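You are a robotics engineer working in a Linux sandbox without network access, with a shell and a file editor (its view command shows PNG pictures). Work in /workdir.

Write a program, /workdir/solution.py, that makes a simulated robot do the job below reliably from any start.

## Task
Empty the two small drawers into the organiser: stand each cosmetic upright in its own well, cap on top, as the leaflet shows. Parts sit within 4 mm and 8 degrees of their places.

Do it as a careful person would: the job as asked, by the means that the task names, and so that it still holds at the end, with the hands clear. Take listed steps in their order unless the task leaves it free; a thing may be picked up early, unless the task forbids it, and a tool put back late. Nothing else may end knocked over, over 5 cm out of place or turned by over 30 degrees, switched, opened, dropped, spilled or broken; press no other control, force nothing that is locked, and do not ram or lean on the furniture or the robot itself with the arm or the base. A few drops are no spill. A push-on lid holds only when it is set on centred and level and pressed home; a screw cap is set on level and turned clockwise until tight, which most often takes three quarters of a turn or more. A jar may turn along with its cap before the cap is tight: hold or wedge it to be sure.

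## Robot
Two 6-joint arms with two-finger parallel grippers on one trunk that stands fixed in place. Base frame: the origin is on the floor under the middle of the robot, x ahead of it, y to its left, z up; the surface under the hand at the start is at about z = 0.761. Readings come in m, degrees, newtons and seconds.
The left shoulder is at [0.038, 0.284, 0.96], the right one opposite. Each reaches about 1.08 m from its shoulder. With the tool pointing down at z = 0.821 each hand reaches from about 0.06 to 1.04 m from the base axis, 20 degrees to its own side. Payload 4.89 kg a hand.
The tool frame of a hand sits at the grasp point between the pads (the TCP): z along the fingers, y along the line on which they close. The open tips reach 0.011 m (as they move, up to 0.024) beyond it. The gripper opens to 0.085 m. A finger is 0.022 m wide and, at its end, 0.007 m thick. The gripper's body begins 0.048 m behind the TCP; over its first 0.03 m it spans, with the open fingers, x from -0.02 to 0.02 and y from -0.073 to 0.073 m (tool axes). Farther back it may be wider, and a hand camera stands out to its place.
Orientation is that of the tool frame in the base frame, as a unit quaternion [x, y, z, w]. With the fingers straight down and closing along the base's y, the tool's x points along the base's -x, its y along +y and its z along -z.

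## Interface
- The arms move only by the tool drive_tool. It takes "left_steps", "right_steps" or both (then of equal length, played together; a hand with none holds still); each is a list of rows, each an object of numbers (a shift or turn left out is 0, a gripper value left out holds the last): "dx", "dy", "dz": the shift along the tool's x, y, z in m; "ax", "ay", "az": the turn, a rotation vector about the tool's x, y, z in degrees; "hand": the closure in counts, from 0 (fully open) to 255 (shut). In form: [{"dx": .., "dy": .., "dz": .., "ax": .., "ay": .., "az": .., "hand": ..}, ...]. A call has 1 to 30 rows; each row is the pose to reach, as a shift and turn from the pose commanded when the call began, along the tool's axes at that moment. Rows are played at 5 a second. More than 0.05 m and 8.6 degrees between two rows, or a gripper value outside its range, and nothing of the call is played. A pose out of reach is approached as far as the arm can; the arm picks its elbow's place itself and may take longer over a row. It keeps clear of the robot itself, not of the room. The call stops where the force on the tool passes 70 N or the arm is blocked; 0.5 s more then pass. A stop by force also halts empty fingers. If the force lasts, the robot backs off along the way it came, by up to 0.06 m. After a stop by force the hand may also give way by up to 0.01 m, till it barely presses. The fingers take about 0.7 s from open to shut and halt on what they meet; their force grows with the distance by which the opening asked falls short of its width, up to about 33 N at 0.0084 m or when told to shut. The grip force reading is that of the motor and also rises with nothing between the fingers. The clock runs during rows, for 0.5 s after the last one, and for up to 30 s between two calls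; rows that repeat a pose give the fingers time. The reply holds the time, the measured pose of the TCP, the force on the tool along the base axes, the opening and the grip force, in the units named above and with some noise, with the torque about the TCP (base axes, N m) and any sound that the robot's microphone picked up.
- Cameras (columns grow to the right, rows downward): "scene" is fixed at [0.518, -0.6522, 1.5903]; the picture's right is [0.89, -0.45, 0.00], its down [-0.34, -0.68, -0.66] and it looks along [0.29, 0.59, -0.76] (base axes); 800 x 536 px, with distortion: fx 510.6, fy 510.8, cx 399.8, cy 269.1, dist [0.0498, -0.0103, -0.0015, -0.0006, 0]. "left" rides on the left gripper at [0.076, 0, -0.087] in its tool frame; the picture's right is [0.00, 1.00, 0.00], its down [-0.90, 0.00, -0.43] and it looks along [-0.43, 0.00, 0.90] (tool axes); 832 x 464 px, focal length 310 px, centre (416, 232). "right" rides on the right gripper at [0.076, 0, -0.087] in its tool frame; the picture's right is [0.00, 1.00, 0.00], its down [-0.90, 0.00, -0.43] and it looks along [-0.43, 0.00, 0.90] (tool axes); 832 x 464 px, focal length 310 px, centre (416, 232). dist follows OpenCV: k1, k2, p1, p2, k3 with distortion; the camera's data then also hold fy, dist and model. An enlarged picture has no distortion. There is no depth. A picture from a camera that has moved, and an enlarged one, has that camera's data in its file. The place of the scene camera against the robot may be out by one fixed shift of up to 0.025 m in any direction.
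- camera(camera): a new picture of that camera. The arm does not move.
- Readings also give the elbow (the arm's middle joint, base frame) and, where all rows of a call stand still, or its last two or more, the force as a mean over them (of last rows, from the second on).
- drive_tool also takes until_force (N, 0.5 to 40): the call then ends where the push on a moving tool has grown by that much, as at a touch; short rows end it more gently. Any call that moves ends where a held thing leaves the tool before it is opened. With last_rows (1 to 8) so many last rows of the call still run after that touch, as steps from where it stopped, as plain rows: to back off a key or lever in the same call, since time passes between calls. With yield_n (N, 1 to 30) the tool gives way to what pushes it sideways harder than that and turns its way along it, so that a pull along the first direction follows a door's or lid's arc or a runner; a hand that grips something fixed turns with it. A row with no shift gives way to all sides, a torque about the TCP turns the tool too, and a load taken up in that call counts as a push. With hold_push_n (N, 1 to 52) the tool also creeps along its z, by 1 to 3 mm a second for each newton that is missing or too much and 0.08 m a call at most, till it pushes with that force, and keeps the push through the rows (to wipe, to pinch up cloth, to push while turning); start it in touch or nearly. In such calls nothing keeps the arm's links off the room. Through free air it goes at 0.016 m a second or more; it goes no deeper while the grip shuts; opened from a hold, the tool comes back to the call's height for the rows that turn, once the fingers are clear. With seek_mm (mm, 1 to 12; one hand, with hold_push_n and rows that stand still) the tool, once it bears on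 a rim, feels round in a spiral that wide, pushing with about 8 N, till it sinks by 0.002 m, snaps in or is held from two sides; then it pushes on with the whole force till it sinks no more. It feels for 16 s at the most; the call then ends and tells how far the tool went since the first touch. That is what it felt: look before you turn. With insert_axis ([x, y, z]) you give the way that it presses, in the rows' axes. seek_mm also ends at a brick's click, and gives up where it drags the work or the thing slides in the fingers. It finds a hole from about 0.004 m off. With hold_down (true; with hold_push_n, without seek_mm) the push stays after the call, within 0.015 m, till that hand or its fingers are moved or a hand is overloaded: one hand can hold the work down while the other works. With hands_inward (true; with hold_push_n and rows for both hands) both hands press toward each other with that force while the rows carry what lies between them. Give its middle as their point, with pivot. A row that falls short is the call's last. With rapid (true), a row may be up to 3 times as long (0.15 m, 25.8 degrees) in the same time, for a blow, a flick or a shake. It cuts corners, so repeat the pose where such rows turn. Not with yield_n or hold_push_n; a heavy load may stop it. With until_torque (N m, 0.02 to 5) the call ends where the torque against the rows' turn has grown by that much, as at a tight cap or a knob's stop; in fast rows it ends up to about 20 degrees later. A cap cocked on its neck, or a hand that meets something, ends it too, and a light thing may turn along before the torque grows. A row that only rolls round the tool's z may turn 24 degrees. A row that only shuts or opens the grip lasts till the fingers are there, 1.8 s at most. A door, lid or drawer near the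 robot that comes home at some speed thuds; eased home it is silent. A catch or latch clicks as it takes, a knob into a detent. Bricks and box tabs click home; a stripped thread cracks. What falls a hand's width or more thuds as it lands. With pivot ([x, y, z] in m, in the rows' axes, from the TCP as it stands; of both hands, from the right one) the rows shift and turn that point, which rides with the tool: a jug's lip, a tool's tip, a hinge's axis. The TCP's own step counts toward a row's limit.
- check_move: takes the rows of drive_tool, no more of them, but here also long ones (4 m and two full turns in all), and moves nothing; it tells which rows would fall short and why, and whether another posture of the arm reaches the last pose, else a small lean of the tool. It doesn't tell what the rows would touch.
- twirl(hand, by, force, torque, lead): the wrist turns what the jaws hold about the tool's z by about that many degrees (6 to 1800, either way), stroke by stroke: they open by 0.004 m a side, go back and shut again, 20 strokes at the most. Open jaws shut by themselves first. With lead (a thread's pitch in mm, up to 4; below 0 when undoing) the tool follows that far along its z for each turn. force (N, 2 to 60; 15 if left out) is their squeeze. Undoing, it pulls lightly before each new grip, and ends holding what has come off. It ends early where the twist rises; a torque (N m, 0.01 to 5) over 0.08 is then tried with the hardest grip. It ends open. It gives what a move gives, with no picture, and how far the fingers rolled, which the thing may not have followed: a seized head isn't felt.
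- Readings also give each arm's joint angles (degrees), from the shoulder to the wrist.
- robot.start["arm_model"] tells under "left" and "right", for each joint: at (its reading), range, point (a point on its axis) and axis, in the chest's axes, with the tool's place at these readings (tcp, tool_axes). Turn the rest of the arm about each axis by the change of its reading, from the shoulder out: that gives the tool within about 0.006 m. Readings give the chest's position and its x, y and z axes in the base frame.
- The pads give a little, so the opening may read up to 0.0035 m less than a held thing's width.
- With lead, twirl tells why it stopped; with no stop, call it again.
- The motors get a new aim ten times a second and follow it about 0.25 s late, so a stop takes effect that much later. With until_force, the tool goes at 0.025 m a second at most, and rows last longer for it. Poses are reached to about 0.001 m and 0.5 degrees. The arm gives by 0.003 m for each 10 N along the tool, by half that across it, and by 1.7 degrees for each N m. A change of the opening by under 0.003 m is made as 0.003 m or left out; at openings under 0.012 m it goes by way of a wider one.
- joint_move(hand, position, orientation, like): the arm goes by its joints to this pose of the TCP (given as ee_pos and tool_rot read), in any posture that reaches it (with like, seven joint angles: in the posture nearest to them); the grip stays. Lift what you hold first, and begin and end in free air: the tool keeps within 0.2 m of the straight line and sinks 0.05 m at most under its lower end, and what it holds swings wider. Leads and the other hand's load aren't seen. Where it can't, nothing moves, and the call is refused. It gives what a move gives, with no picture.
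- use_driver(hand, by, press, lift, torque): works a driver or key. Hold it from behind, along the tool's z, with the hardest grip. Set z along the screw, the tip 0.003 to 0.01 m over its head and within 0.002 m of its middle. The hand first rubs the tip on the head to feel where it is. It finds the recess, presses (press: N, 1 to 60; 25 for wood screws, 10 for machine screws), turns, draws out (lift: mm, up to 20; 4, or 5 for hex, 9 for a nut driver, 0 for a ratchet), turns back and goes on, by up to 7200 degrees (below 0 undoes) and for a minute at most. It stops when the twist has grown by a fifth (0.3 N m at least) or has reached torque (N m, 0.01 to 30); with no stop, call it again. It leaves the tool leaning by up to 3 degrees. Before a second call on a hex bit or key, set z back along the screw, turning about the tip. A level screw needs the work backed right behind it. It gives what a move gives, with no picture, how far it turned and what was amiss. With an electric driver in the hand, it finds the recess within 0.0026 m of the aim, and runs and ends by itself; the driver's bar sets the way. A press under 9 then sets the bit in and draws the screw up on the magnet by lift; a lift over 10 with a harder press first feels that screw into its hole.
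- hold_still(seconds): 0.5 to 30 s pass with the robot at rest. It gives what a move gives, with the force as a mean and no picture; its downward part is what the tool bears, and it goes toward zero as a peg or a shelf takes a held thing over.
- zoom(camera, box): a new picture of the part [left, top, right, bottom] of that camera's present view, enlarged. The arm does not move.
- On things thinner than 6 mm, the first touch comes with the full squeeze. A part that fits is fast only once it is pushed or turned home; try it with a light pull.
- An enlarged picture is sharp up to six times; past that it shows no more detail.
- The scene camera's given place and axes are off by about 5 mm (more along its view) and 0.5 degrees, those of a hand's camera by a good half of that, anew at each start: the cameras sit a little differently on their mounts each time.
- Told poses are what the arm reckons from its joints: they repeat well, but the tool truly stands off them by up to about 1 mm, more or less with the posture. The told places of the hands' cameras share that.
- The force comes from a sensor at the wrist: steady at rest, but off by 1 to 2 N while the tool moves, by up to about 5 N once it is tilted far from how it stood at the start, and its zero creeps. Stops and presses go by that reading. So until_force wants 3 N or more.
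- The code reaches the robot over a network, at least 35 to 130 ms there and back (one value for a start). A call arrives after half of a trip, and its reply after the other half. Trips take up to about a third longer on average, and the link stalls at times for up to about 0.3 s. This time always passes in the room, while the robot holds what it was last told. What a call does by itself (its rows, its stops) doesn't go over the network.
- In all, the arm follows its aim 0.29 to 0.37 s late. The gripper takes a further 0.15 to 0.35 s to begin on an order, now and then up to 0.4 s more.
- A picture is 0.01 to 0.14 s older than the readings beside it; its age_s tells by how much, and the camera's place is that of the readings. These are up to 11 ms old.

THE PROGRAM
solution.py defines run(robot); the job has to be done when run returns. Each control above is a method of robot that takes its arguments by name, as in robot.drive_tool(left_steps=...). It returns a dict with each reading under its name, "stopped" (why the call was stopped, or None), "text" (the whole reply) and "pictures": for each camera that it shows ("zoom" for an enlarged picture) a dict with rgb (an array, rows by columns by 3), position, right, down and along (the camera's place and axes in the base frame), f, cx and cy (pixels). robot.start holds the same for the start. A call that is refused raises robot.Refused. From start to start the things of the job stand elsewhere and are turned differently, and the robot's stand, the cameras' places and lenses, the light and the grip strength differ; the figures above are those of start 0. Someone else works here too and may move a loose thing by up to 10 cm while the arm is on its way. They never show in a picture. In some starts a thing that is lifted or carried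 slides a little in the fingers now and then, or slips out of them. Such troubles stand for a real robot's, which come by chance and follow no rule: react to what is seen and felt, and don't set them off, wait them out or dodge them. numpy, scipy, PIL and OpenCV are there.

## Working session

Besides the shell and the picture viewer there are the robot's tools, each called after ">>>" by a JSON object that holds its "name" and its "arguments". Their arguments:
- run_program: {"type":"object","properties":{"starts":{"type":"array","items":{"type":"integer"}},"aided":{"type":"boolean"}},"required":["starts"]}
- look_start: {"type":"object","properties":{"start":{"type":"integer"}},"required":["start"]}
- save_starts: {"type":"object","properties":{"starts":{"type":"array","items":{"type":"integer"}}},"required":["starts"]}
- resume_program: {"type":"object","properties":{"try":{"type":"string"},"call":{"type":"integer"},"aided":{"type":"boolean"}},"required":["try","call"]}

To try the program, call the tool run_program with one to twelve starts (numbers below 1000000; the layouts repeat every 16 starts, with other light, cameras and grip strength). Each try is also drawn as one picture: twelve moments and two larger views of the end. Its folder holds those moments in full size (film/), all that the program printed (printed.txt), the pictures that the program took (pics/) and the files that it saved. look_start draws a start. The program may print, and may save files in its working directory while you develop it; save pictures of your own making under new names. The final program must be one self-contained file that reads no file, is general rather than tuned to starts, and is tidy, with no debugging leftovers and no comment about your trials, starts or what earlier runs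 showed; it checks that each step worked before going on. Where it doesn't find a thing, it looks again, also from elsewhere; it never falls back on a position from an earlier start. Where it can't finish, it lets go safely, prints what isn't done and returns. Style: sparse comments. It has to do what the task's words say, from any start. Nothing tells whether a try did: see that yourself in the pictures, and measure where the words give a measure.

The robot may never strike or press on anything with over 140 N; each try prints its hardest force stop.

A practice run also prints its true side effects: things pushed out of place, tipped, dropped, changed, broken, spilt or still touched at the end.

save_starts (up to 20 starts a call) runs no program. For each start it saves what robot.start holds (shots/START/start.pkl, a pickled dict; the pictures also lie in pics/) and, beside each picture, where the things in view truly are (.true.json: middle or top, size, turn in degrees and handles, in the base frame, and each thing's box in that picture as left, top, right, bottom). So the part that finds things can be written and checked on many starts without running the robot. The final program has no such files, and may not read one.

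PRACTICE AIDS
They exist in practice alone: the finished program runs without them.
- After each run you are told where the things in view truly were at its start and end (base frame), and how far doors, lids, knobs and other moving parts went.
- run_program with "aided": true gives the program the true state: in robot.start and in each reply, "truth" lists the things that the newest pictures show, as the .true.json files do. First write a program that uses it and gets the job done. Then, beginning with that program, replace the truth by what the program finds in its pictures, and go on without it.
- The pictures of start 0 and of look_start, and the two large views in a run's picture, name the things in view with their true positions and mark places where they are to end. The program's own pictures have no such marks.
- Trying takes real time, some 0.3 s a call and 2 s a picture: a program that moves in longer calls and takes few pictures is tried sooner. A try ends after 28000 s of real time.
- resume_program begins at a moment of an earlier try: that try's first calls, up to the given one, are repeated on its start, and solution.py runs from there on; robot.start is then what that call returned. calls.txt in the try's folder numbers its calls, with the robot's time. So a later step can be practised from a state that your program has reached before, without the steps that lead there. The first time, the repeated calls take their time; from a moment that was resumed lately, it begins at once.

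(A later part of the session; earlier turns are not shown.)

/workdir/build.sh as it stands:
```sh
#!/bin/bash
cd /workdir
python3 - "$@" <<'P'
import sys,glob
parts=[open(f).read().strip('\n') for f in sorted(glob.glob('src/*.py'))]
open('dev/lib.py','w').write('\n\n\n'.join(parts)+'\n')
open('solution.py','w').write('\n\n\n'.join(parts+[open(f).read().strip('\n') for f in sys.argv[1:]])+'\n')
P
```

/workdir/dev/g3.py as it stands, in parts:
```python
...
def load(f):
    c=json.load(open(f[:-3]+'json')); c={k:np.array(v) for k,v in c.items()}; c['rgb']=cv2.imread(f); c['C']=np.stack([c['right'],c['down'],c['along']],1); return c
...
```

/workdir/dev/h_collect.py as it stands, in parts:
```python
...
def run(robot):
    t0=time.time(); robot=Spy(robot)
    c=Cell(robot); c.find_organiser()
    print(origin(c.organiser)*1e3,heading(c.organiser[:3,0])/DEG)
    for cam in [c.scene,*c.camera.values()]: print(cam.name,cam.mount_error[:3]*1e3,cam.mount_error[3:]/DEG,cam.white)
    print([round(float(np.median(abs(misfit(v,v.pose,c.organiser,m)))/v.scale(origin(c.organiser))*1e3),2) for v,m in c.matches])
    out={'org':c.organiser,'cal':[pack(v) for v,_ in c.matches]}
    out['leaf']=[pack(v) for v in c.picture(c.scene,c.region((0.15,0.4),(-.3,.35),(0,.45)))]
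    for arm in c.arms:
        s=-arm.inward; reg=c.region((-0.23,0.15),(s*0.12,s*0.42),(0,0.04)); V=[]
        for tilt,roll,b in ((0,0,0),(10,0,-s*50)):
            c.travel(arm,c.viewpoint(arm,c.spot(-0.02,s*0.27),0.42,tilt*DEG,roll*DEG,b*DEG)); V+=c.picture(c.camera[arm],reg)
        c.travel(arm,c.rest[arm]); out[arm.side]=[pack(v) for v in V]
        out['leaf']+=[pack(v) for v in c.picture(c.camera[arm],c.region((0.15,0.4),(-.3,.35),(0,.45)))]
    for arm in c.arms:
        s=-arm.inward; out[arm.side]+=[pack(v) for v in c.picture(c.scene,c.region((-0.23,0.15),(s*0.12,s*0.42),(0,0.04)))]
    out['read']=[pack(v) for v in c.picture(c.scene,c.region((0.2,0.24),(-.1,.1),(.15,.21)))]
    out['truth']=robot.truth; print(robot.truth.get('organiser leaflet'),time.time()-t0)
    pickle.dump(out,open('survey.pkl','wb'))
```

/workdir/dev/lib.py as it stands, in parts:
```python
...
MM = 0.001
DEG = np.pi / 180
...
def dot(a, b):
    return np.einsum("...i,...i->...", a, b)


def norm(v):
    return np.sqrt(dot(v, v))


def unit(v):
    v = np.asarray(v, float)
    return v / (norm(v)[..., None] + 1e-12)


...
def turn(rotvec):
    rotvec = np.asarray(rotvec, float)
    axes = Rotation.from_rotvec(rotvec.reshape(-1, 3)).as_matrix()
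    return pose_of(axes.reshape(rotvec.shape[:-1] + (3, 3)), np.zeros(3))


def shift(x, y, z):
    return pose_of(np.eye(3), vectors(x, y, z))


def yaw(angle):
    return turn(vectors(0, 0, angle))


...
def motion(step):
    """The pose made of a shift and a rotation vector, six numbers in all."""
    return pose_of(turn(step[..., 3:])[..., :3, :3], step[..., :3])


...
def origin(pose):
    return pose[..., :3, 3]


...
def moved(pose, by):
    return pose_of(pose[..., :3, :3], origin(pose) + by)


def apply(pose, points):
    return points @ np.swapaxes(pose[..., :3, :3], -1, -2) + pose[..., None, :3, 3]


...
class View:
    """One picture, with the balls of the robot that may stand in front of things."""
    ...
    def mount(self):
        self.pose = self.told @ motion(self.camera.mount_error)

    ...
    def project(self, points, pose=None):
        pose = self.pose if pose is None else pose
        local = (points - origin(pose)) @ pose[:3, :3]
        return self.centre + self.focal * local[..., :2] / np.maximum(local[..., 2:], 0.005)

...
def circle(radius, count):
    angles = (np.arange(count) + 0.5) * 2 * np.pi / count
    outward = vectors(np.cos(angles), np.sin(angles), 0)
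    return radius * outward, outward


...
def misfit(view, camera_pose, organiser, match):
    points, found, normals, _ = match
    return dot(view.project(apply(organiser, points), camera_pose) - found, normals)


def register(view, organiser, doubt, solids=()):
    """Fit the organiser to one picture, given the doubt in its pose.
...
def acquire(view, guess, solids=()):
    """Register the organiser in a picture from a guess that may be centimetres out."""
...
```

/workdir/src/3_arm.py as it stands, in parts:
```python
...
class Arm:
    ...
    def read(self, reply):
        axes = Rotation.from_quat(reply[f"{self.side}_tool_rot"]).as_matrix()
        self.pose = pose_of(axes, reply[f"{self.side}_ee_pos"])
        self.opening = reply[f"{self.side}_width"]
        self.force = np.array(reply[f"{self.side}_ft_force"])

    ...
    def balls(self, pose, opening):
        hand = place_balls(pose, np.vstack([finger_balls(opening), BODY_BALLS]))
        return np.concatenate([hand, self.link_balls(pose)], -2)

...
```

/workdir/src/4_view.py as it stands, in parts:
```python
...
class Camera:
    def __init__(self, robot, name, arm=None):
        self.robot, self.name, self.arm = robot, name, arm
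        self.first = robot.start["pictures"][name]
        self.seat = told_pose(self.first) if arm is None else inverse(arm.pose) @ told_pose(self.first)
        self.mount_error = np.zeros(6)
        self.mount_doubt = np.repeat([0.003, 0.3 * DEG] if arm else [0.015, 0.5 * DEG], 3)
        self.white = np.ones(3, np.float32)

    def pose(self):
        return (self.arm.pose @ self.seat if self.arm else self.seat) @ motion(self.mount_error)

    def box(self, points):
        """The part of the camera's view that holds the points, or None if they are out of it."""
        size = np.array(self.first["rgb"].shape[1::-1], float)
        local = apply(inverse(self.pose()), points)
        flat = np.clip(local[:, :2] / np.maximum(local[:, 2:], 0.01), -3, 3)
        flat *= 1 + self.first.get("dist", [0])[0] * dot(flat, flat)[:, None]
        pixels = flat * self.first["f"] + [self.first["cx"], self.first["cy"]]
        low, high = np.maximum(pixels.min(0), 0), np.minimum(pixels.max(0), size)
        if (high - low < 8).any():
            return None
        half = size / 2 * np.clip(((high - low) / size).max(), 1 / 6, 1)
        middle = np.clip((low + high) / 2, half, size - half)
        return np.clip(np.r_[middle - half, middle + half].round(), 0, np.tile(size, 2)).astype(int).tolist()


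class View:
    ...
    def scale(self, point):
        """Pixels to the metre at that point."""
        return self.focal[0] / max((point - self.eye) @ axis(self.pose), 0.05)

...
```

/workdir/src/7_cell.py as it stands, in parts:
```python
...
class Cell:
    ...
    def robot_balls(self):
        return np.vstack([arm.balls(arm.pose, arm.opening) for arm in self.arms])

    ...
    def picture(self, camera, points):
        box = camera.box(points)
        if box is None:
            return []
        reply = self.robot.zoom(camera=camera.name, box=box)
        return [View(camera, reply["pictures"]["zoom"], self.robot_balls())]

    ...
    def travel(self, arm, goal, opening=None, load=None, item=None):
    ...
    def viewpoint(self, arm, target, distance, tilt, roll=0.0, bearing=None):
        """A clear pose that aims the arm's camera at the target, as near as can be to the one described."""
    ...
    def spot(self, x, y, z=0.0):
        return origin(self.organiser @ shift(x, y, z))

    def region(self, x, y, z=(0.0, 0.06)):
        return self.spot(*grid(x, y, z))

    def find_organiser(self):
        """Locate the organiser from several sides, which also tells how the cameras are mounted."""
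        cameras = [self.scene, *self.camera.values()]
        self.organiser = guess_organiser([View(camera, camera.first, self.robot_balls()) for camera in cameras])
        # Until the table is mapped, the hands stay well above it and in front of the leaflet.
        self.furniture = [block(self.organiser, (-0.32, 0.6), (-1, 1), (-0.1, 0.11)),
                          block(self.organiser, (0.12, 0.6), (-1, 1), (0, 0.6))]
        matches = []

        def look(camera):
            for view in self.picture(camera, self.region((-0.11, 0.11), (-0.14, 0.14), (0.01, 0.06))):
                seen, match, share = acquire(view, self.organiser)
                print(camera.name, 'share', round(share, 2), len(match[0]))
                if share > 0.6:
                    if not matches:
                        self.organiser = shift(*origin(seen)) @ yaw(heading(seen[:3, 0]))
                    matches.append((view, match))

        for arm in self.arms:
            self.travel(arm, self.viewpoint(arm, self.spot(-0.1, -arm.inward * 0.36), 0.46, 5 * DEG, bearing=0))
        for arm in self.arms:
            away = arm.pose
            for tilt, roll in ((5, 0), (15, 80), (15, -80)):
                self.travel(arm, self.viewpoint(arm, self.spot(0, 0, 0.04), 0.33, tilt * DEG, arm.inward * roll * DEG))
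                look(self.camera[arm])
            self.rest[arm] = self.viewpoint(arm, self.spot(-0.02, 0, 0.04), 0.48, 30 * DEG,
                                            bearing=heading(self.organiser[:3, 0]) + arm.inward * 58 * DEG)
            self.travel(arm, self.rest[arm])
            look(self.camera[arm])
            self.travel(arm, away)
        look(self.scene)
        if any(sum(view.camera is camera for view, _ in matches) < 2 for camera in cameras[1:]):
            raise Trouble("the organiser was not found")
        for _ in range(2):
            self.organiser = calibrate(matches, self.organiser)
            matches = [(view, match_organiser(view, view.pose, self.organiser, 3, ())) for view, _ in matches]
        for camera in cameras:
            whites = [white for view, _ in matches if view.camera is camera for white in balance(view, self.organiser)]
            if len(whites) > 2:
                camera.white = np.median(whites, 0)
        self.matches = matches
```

>>> {"name": "run_program", "arguments": {"starts": [2,6], "aided": true}}

```text
start 2: the program ran to its end; ended at 61 s after 37 calls; force stops 0; side effects: none; picture: runs/006_start2/film.png
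truly, at the start (base frame, m): cosmetics organiser middle [0.901, -0.146, 0.795], turned -90.0 degrees; banana lip balm middle [0.763, -0.415, 0.781], turned -86.0 degrees; blueberry lip balm middle [0.77, 0.201, 0.781], turned -93.0 degrees; melon lip balm middle [0.764, 0.054, 0.781], turned -85.0 degrees; brick lipstick middle [0.766, -0.343, 0.781], turned -96.0 degrees; lilac nail varnish middle [0.9, -0.493, 0.811], turned -120.0 degrees; mint nail varnish middle [1.058, 0.019, 0.772], turned -59.0 degrees; apricot nail varnish middle [0.765, -0.492, 0.811], turned -70.0 degrees; musk oil roller middle [0.77, 0.125, 0.783], turned -89.0 degrees; lime roll-on middle [0.903, -0.418, 0.818], turned -120.0 degrees; lotus cologne middle [0.887, -0.343, 0.781], turned -88.0 degrees; vetiver cologne middle [0.893, 0.051, 0.781], turned -92.0 degrees; night cream jar middle [0.921, 0.17, 0.795], turned -7.0 degrees; small drawer middle [0.821, 0.127, 0.79], turned -90.0 degrees; small drawer middle [0.817, -0.417, 0.79], turned -90.0 degrees; checked cloth middle [0.975, 0.393, 0.765], its own corners [[0.871, 0.281, 0.765], [1.077, 0.282, 0.765], [1.073, 0.496, 0.767], [0.865, 0.492, 0.764]], 98% lying open
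truly, at the end (base frame, m): cosmetics organiser middle [0.901, -0.146, 0.795], turned -90.0 degrees; banana lip balm middle [0.763, -0.415, 0.781], turned -86.0 degrees; blueberry lip balm middle [0.77, 0.201, 0.781], turned -93.0 degrees; melon lip balm middle [0.764, 0.054, 0.781], turned -85.0 degrees; brick lipstick middle [0.766, -0.343, 0.781], turned -96.0 degrees; lilac nail varnish middle [0.9, -0.493, 0.811], turned -120.0 degrees; mint nail varnish middle [1.058, 0.019, 0.772], turned -59.0 degrees; apricot nail varnish middle [0.765, -0.492, 0.811], turned -70.0 degrees; musk oil roller middle [0.77, 0.125, 0.783], turned -89.0 degrees; lime roll-on middle [0.903, -0.418, 0.818], turned -120.0 degrees; lotus cologne middle [0.887, -0.343, 0.781], turned -88.0 degrees; vetiver cologne middle [0.893, 0.051, 0.781], turned -92.0 degrees; night cream jar middle [0.921, 0.17, 0.795], turned -7.0 degrees; small drawer middle [0.821, 0.127, 0.79], turned -90.0 degrees; small drawer middle [0.817, -0.417, 0.79], turned -90.0 degrees; face wash tube cap middle [0.896, -0.6, 0.793], turned 88.0 degrees
left share 0.83 288
left share 0.93 288
left share 0.93 288
left share 0.86 286
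right share 0.91 287
right share 0.93 288
right share 0.92 288
right share 0.9 282
scene share 0.89 63
[ 900.63 -146.11  767.56] -0.38816779348857033
scene [-4.66 -4.59  6.86] [-0.56 -0.03 -0.37] [1.   1.02 0.98]
left [0.28 1.7  8.22] [-0.11 -0.14 -0.27] [1.02 1.01 0.97]
right [-0.06  1.97 -1.53] [-0.14  0.65  0.04] [1.03 1.01 0.96]
[0.28, 0.17, 0.16, 0.23, 0.14, 0.17, 0.15, 0.12, 0.09]
{'name': 'organiser leaflet', 'centre': [1.173, -0.119, 1.054], 'size': [0.42, 0.193, 0.265], 'yaw': -99.0, 'tilt': 0, 'foot_top_z': [0.921, 1.187]} 63.74018335342407

start 6: the program ran to its end; ended at 60 s after 37 calls; force stops 0; side effects: none; picture: runs/006_start6/film.png
truly, at the start (base frame, m): cosmetics organiser middle [0.887, 0.003, 0.796], turned -85.0 degrees; banana lip balm middle [0.776, -0.279, 0.783], turned -81.0 degrees; blueberry lip balm middle [0.722, 0.334, 0.783], turned -88.0 degrees; melon lip balm middle [0.732, 0.188, 0.783], turned -80.0 degrees; brick lipstick middle [0.773, -0.208, 0.782], turned -91.0 degrees; lilac nail varnish middle [0.921, -0.343, 0.812], turned -115.0 degrees; mint nail varnish middle [0.808, 0.371, 0.812], turned 14.0 degrees; apricot nail varnish middle [0.786, -0.355, 0.812], turned -65.0 degrees; musk oil roller middle [0.73, 0.259, 0.784], turned -84.0 degrees; lime roll-on middle [0.916, -0.268, 0.819], turned -115.0 degrees; lotus cologne middle [0.893, -0.195, 0.782], turned -83.0 degrees; vetiver cologne middle [0.859, 0.198, 0.782], turned -87.0 degrees; night cream jar middle [0.88, 0.356, 0.796], turned 64.0 degrees; small drawer middle [0.781, 0.266, 0.791], turned -85.0 degrees; checked cloth middle [0.907, 0.546, 0.766], its own corners [[0.815, 0.425, 0.766], [1.02, 0.445, 0.766], [0.995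, 0.658, 0.768], [0.788, 0.634, 0.765]], 98% lying open; grey work board middle [0.81, -0.005, 0.765], turned -85.0 degrees
truly, at the end (base frame, m): cosmetics organiser middle [0.887, 0.003, 0.796], turned -85.0 degrees; banana lip balm middle [0.776, -0.279, 0.783], turned -81.0 degrees; blueberry lip balm middle [0.722, 0.334, 0.783], turned -88.0 degrees; melon lip balm middle [0.732, 0.188, 0.783], turned -80.0 degrees; brick lipstick middle [0.773, -0.208, 0.782], turned -91.0 degrees; lilac nail varnish middle [0.921, -0.343, 0.812], turned -115.0 degrees; mint nail varnish middle [0.808, 0.371, 0.812], turned 14.0 degrees; apricot nail varnish middle [0.786, -0.355, 0.812], turned -65.0 degrees; musk oil roller middle [0.73, 0.259, 0.784], turned -84.0 degrees; lime roll-on middle [0.916, -0.268, 0.819], turned -115.0 degrees; lotus cologne middle [0.893, -0.195, 0.782], turned -83.0 degrees; vetiver cologne middle [0.859, 0.198, 0.782], turned -87.0 degrees; night cream jar middle [0.88, 0.356, 0.796], turned 64.0 degrees; small drawer middle [0.781, 0.266, 0.791], turned -85.0 degrees; small drawer middle [0.83, -0.276, 0.791], turned -85.0 degrees; face wash tube cap middle [0.927, -0.45, 0.794], turned 93.0 degrees
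left share 0.92 288
left share 0.96 288
left share 0.9 288
left share 0.87 278
right share 0.88 287
right share 0.9 284
right share 0.9 287
right share 0.85 288
scene share 0.97 281
[887.45   2.29 767.93] 5.2371718725224055
scene [ 5.88 -0.76  6.54] [-0.32 -0.18  0.36] [1.06 1.02 0.91]
left [-2.08  0.8  -2.32] [-0.2  -0.04  0.31] [1.06 1.02 0.91]
right [ 2.28 -0.82 -3.55] [-0.38  0.6   0.14] [1.06 1.03 0.91]
[0.15, 0.33, 0.33, 0.12, 0.28, 0.33, 0.15, 0.23, 0.08]
{'name': 'organiser leaflet', 'centre': [1.121, 0.122, 1.055], 'size': [0.42, 0.193, 0.265], 'yaw': -89.0, 'tilt': 0, 'foot_top_z': [0.922, 1.188]} 63.40972852706909
```

```bash
cd /workdir; cat > dev/off.py <<'E'
import sys,pickle,json,time,glob; sys.path.insert(0,'/workdir/dev')
from lib import *
import lib
np.set_printoptions(precision=2,suppress=True,linewidth=170)
class Cam:
    def __init__(s,d): s.name=d['cam']; s.mount_error=d['err']; s.white=np.float32(d['white']); s.arm=None if s.name=='scene' else s.name; s.mount_doubt=np.repeat([0.003, 0.3 * DEG] if s.arm else [0.015, 0.5 * DEG], 3)
def unpack(L,cams=None):
    cams={} if cams is None else cams; V=[]
    for d in L:
        v=View.__new__(View); v.camera=cams.setdefault(d['cam'],Cam(d)); v.rgb=cv2.imdecode(d['png'],1) if 'png' in d else cv2.imread(d['file'])[...,::-1].copy(); v.balls=d['balls'].astype(float)
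        v.told,v.focal,v.centre=d['told'],d['focal'],d['centre']; v.size=np.array(v.rgb.shape[1::-1]); v.mount(); V.append(v)
    return V
def dots(im,px,col,r=1):
    for u in px.reshape(-1,2):
        if np.abs(u).max()<5000: cv2.circle(im,(int(u[0]*16),int(u[1]*16)),int(16*r),col,-1,cv2.LINE_AA,4)
def bgr(v): return v.rgb[...,::-1].copy()
def tile(T,cols,size=None,name='m.png'):
    if size: T=[cv2.resize(t,size,interpolation=cv2.INTER_AREA) for t in T]
    T=list(T)
    while len(T)%cols: T.append(np.zeros_like(T[0]))
    cv2.imwrite('/workdir/'+name,np.vstack([np.hstack(T[i:i+cols]) for i in range(0,len(T),cols)]))
E
cat > dev/t1.py <<'E'
from off import *
for f in sorted(glob.glob('runs/006*/survey.pkl')):
    D=pickle.load(open(f,'rb')); V=unpack(D['cal']); org=D['org']
    for name in('left','right'):
        M=[(v,register(v,org,np.repeat([.003,.5*DEG],3))[1]) for v in V if v.camera.name==name]
        for usef,usek,useo in((0,0,0),(1,0,0),(0,0,1),(1,1,1)):
            def res(x,pri=True):
                out=[]
                for i,(v,m) in enumerate(M):
                    P=apply(org@shift(*x[:3]*MM)@yaw(x[3]*DEG),m[0]); cp=moved(v.told@motion(x[4:10]*v.camera.mount_doubt)@turn(useo*x[15+6*i:18+6*i]*.05*DEG),useo*x[12+6*i:15+6*i]*.3*MM)
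                    u=v.project(P,cp)-v.centre; u=u*(1+usef*x[10]*.01+usek*x[11]*.01*(dot(u,u)/v.focal[0]**2)[:,None])+v.centre
                    out.append(dot(u-m[1],m[2]))
                return np.concatenate(out+[x[4:]*.2]*25*pri)
            r=least_squares(res,np.zeros(12+6*len(M)),loss='soft_l1',f_scale=.5); x=r.x
            print(name,usef,usek,useo,'res %.2f'%np.median(abs(res(x,False))),'org',x[:4],'mount',x[4:7]*3,x[7:10]*.3,'f,k',x[10:12])
        print(x[12:].reshape(-1,6)*np.repeat([.3,.05],3))
tile([bgr(v) for v in V],3,(555,310))
E
python3 dev/t1.py
```

```text
left 0 0 0 res 0.27 org [ 0.39 -0.42 -1.41 -0.06] mount [0.04 1.58 9.51] [-0.03 -0.11 -0.23] f,k [0. 0.]
left 1 0 0 res 0.28 org [ 0.36 -0.4  -1.32 -0.06] mount [0.06 1.59 9.27] [-0.03 -0.11 -0.22] f,k [0.05 0.  ]
left 0 0 1 res 0.28 org [-0.16 -0.08  0.32 -0.23] mount [0.69 2.17 7.91] [-0.06 -0.23 -0.1 ] f,k [0. 0.]
left 1 1 1 res 0.28 org [-0.35  0.05  1.06 -0.25] mount [0.77 2.35 6.17] [-0.09 -0.24 -0.07] f,k [0.32 0.12]
[[-0.14  0.11 -0.06  0.01 -0.   -0.  ]
 [ 0.12  0.01 -0.1   0.01 -0.01 -0.01]
 [-0.01 -0.05  0.12 -0.01 -0.    0.01]
 [ 0.03 -0.07  0.03 -0.02  0.01 -0.  ]]
right 0 0 0 res 0.24 org [ 0.08  0.16 -0.43  0.11] mount [-0.04  2.08 -1.16] [-0.09  0.66 -0.04] f,k [0. 0.]
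right 1 0 0 res 0.23 org [ 0.12  0.18 -0.72  0.11] mount [-0.01  2.14  0.37] [-0.06  0.66 -0.04] f,k [-0.39  0.  ]
right 0 0 1 res 0.22 org [ 0.23  0.27 -0.71  0.01] mount [ 0.85  1.63 -0.77] [-0.15  0.52  0.01] f,k [-0.  0.]
right 1 1 1 res 0.22 org [ 0.26  0.27 -0.92 -0.  ] mount [0.87 1.63 0.15] [-0.13  0.52  0.02] f,k [-0.21 -0.16]
[[-0.    0.02  0.06 -0.01  0.01  0.  ]
 [ 0.03 -0.07 -0.05  0.    0.01 -0.01]
 [ 0.09  0.03  0.07 -0.01 -0.02  0.01]
 [-0.12  0.02 -0.09  0.01  0.02 -0.  ]]
left 0 0 0 res 0.26 org [-0.19  0.23  0.97 -0.1 ] mount [-1.84  0.7  -3.15] [-0.28 -0.07  0.4 ] f,k [0. 0.]
left 1 0 0 res 0.25 org [-0.23  0.27  1.24 -0.09] mount [-1.81  0.63 -4.53] [-0.31 -0.08  0.4 ] f,k [0.35 0.  ]
left 0 0 1 res 0.26 org [ 0.02  0.11 -0.1  -0.05] mount [-1.76  0.46 -2.22] [-0.24 -0.08  0.35] f,k [ 0. -0.]
left 1 1 1 res 0.25 org [ 0.02  0.11 -0.2  -0.05] mount [-1.75  0.46 -1.44] [-0.23 -0.08  0.35] f,k [-0.16 -0.48]
[[ 0.1  -0.06  0.01 -0.02 -0.01 -0.01]
 [-0.08  0.    0.02 -0.    0.01  0.01]
 [-0.07  0.11  0.09  0.01 -0.02  0.  ]
 [ 0.05 -0.05 -0.12  0.01  0.01  0.  ]]
right 0 0 0 res 0.34 org [-0.05 -0.11  0.19  0.  ] mount [ 2.2  -0.86 -3.72] [-0.39  0.6   0.14] f,k [0. 0.]
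right 1 0 0 res 0.34 org [-0.04 -0.11  0.15  0.  ] mount [ 2.21 -0.85 -3.55] [-0.39  0.6   0.14] f,k [-0.04  0.  ]
right 0 0 1 res 0.28 org [ 0.11  0.07 -0.45 -0.05] mount [ 2.72 -1.11 -3.09] [-0.39  0.52  0.16] f,k [-0. -0.]
right 1 1 1 res 0.28 org [ 0.13  0.07 -0.59 -0.06] mount [ 2.74 -1.11 -2.57] [-0.38  0.52  0.17] f,k [-0.12 -0.08]
[[ 0.    0.16  0.02 -0.01  0.02  0.01]
 [-0.01 -0.1  -0.07  0.   -0.01 -0.01]
 [ 0.1  -0.07  0.16 -0.01 -0.01 -0.  ]
 [-0.09  0.02 -0.1   0.    0.01  0.01]]
```

View /workdir/m.png

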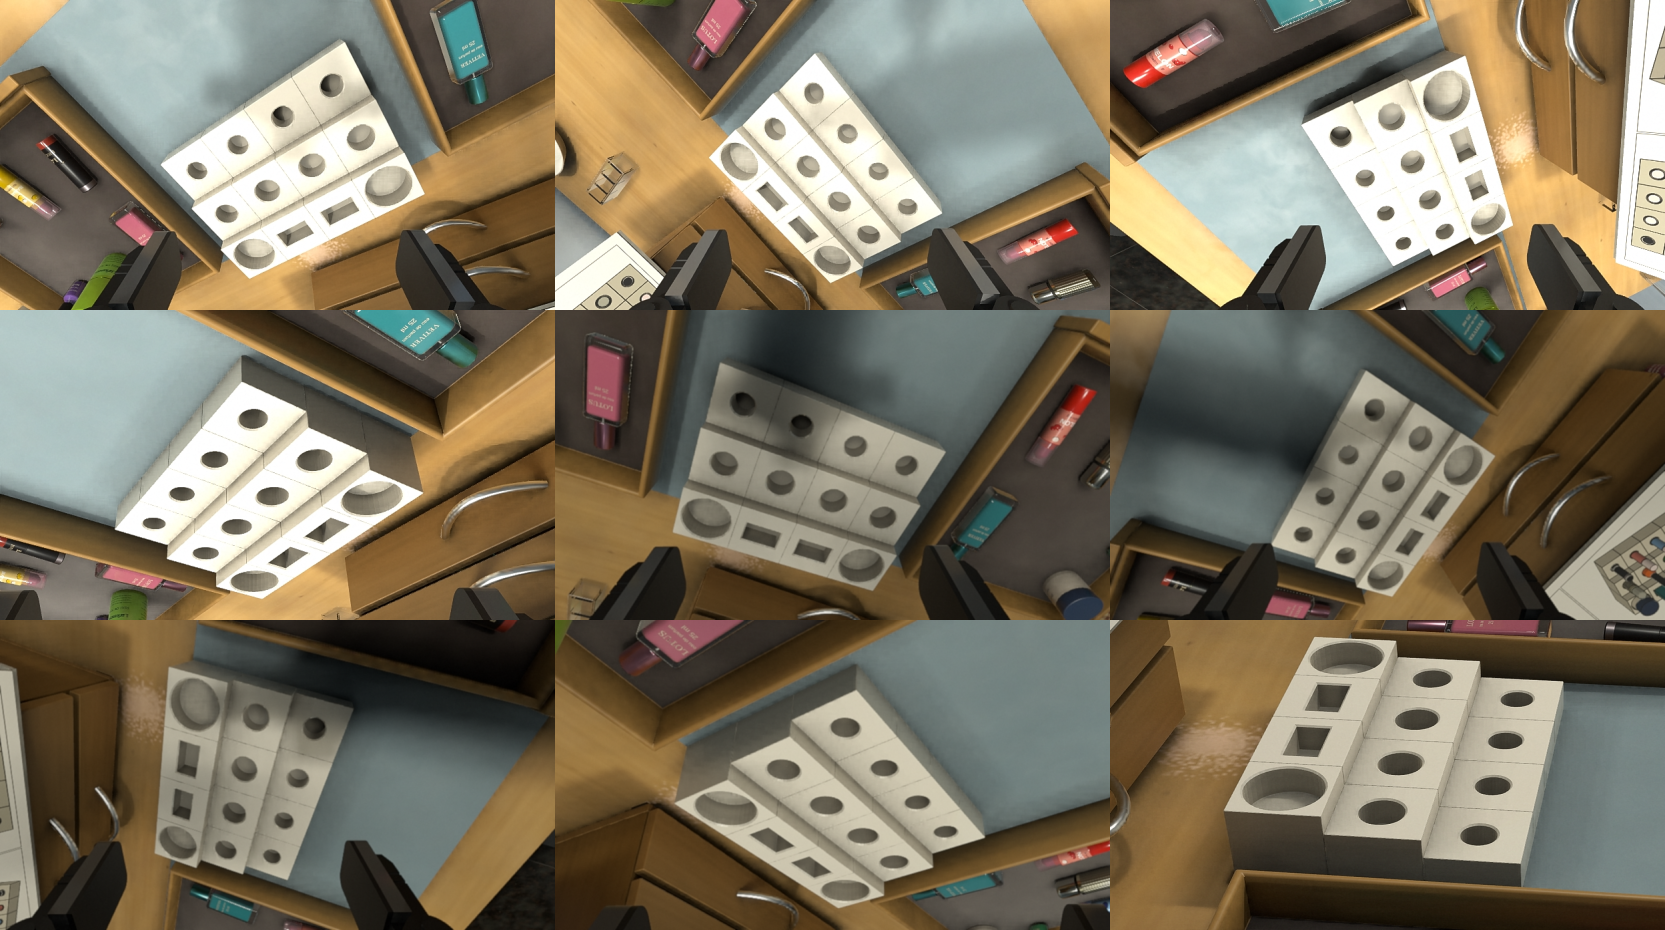

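```bash
cd /workdir
python3 - <<'E'
s=open('src/4_view.py').read()
s=s.replace("""np.repeat([0.003, 0.3 * DEG] if arm else [0.015, 0.5 * DEG], 3)
""","""np.repeat([0.003, 0.3 * DEG] if arm else [0.012, 0.5 * DEG], 3) * [1, 1, 2, 1, 1, 1]
""")
s=s.replace('''    def box(self, points):''','''    def sees(self, points, balls):
        """The share of the points that no ball hides."""
        eye = origin(self.pose())
        ahead = unit(points - eye) @ (balls[:, :3] - eye).T
        aside = norm(balls[:, :3] - eye) ** 2 - ahead ** 2
        blocked = (aside < balls[:, 3] ** 2) & (ahead > balls[:, 3]) & (ahead < norm(points - eye)[:, None])
        return 1 - blocked.any(1).mean()

    def box(self, points):''')
open('src/4_view.py','w').write(s)
s=open('src/7_cell.py').read()
s=s.replace("((5, 0), (15, 80), (15, -80))","((45, 80), (0, 0), (15, -80))")
s=s.replace("""        def look(camera):
            for view in self.picture(camera, self.region((-0.11, 0.11), (-0.14, 0.14), (0.01, 0.06))):
                seen, match, share = acquire(view, self.organiser)
                print(camera.name, 'share', round(share, 2), len(match[0]))
""","""        def look(camera):
            frame = self.region((-0.11, 0, 0.11), (-0.14, 0, 0.14), (0.01, 0.06))
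            if camera is self.scene and (count(camera) or camera.sees(frame, self.robot_balls()) < 0.8):
                return
            for view in self.picture(camera, frame):
                seen, match, share = acquire(view, self.organiser)
""").replace("""        matches = []
""","""        matches = []

        def count(camera):
            return sum(view.camera is camera for view, _ in matches)
""").replace("""        for arm in self.arms:
            self.travel(arm, self.viewpoint(arm, self.spot(-0.1""","""        look(self.scene)
        for arm in self.arms:
            self.travel(arm, self.viewpoint(arm, self.spot(-0.1""").replace("""            self.travel(arm, away)
        look(self.scene)
        if any(sum(view.camera is camera for view, _ in matches) < 2""","""            look(self.scene)
            self.travel(arm, away)
            look(self.scene)
        if any(count(camera) < 2""")
open('src/7_cell.py','w').write(s)
s=open('dev/h_collect.py').read()
s=s.replace("    for cam in [c.scene,*c.camera.values()]: print(cam.name,cam.mount_error[:3]*1e3,cam.mount_error[3:]/DEG,cam.white)\n","").replace("print([round(float(np.median(abs(misfit(v,v.pose,c.organiser,m)))/v.scale(origin(c.organiser))*1e3),2) for v,m in c.matches])","print(len(c.matches))").replace("robot.truth.get('organiser leaflet'),time.time()-t0","round(time.time()-t0)")
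open('dev/h_collect.py','w').write(s)
E
./build.sh dev/h_collect.py
```

```text
(no output)
```

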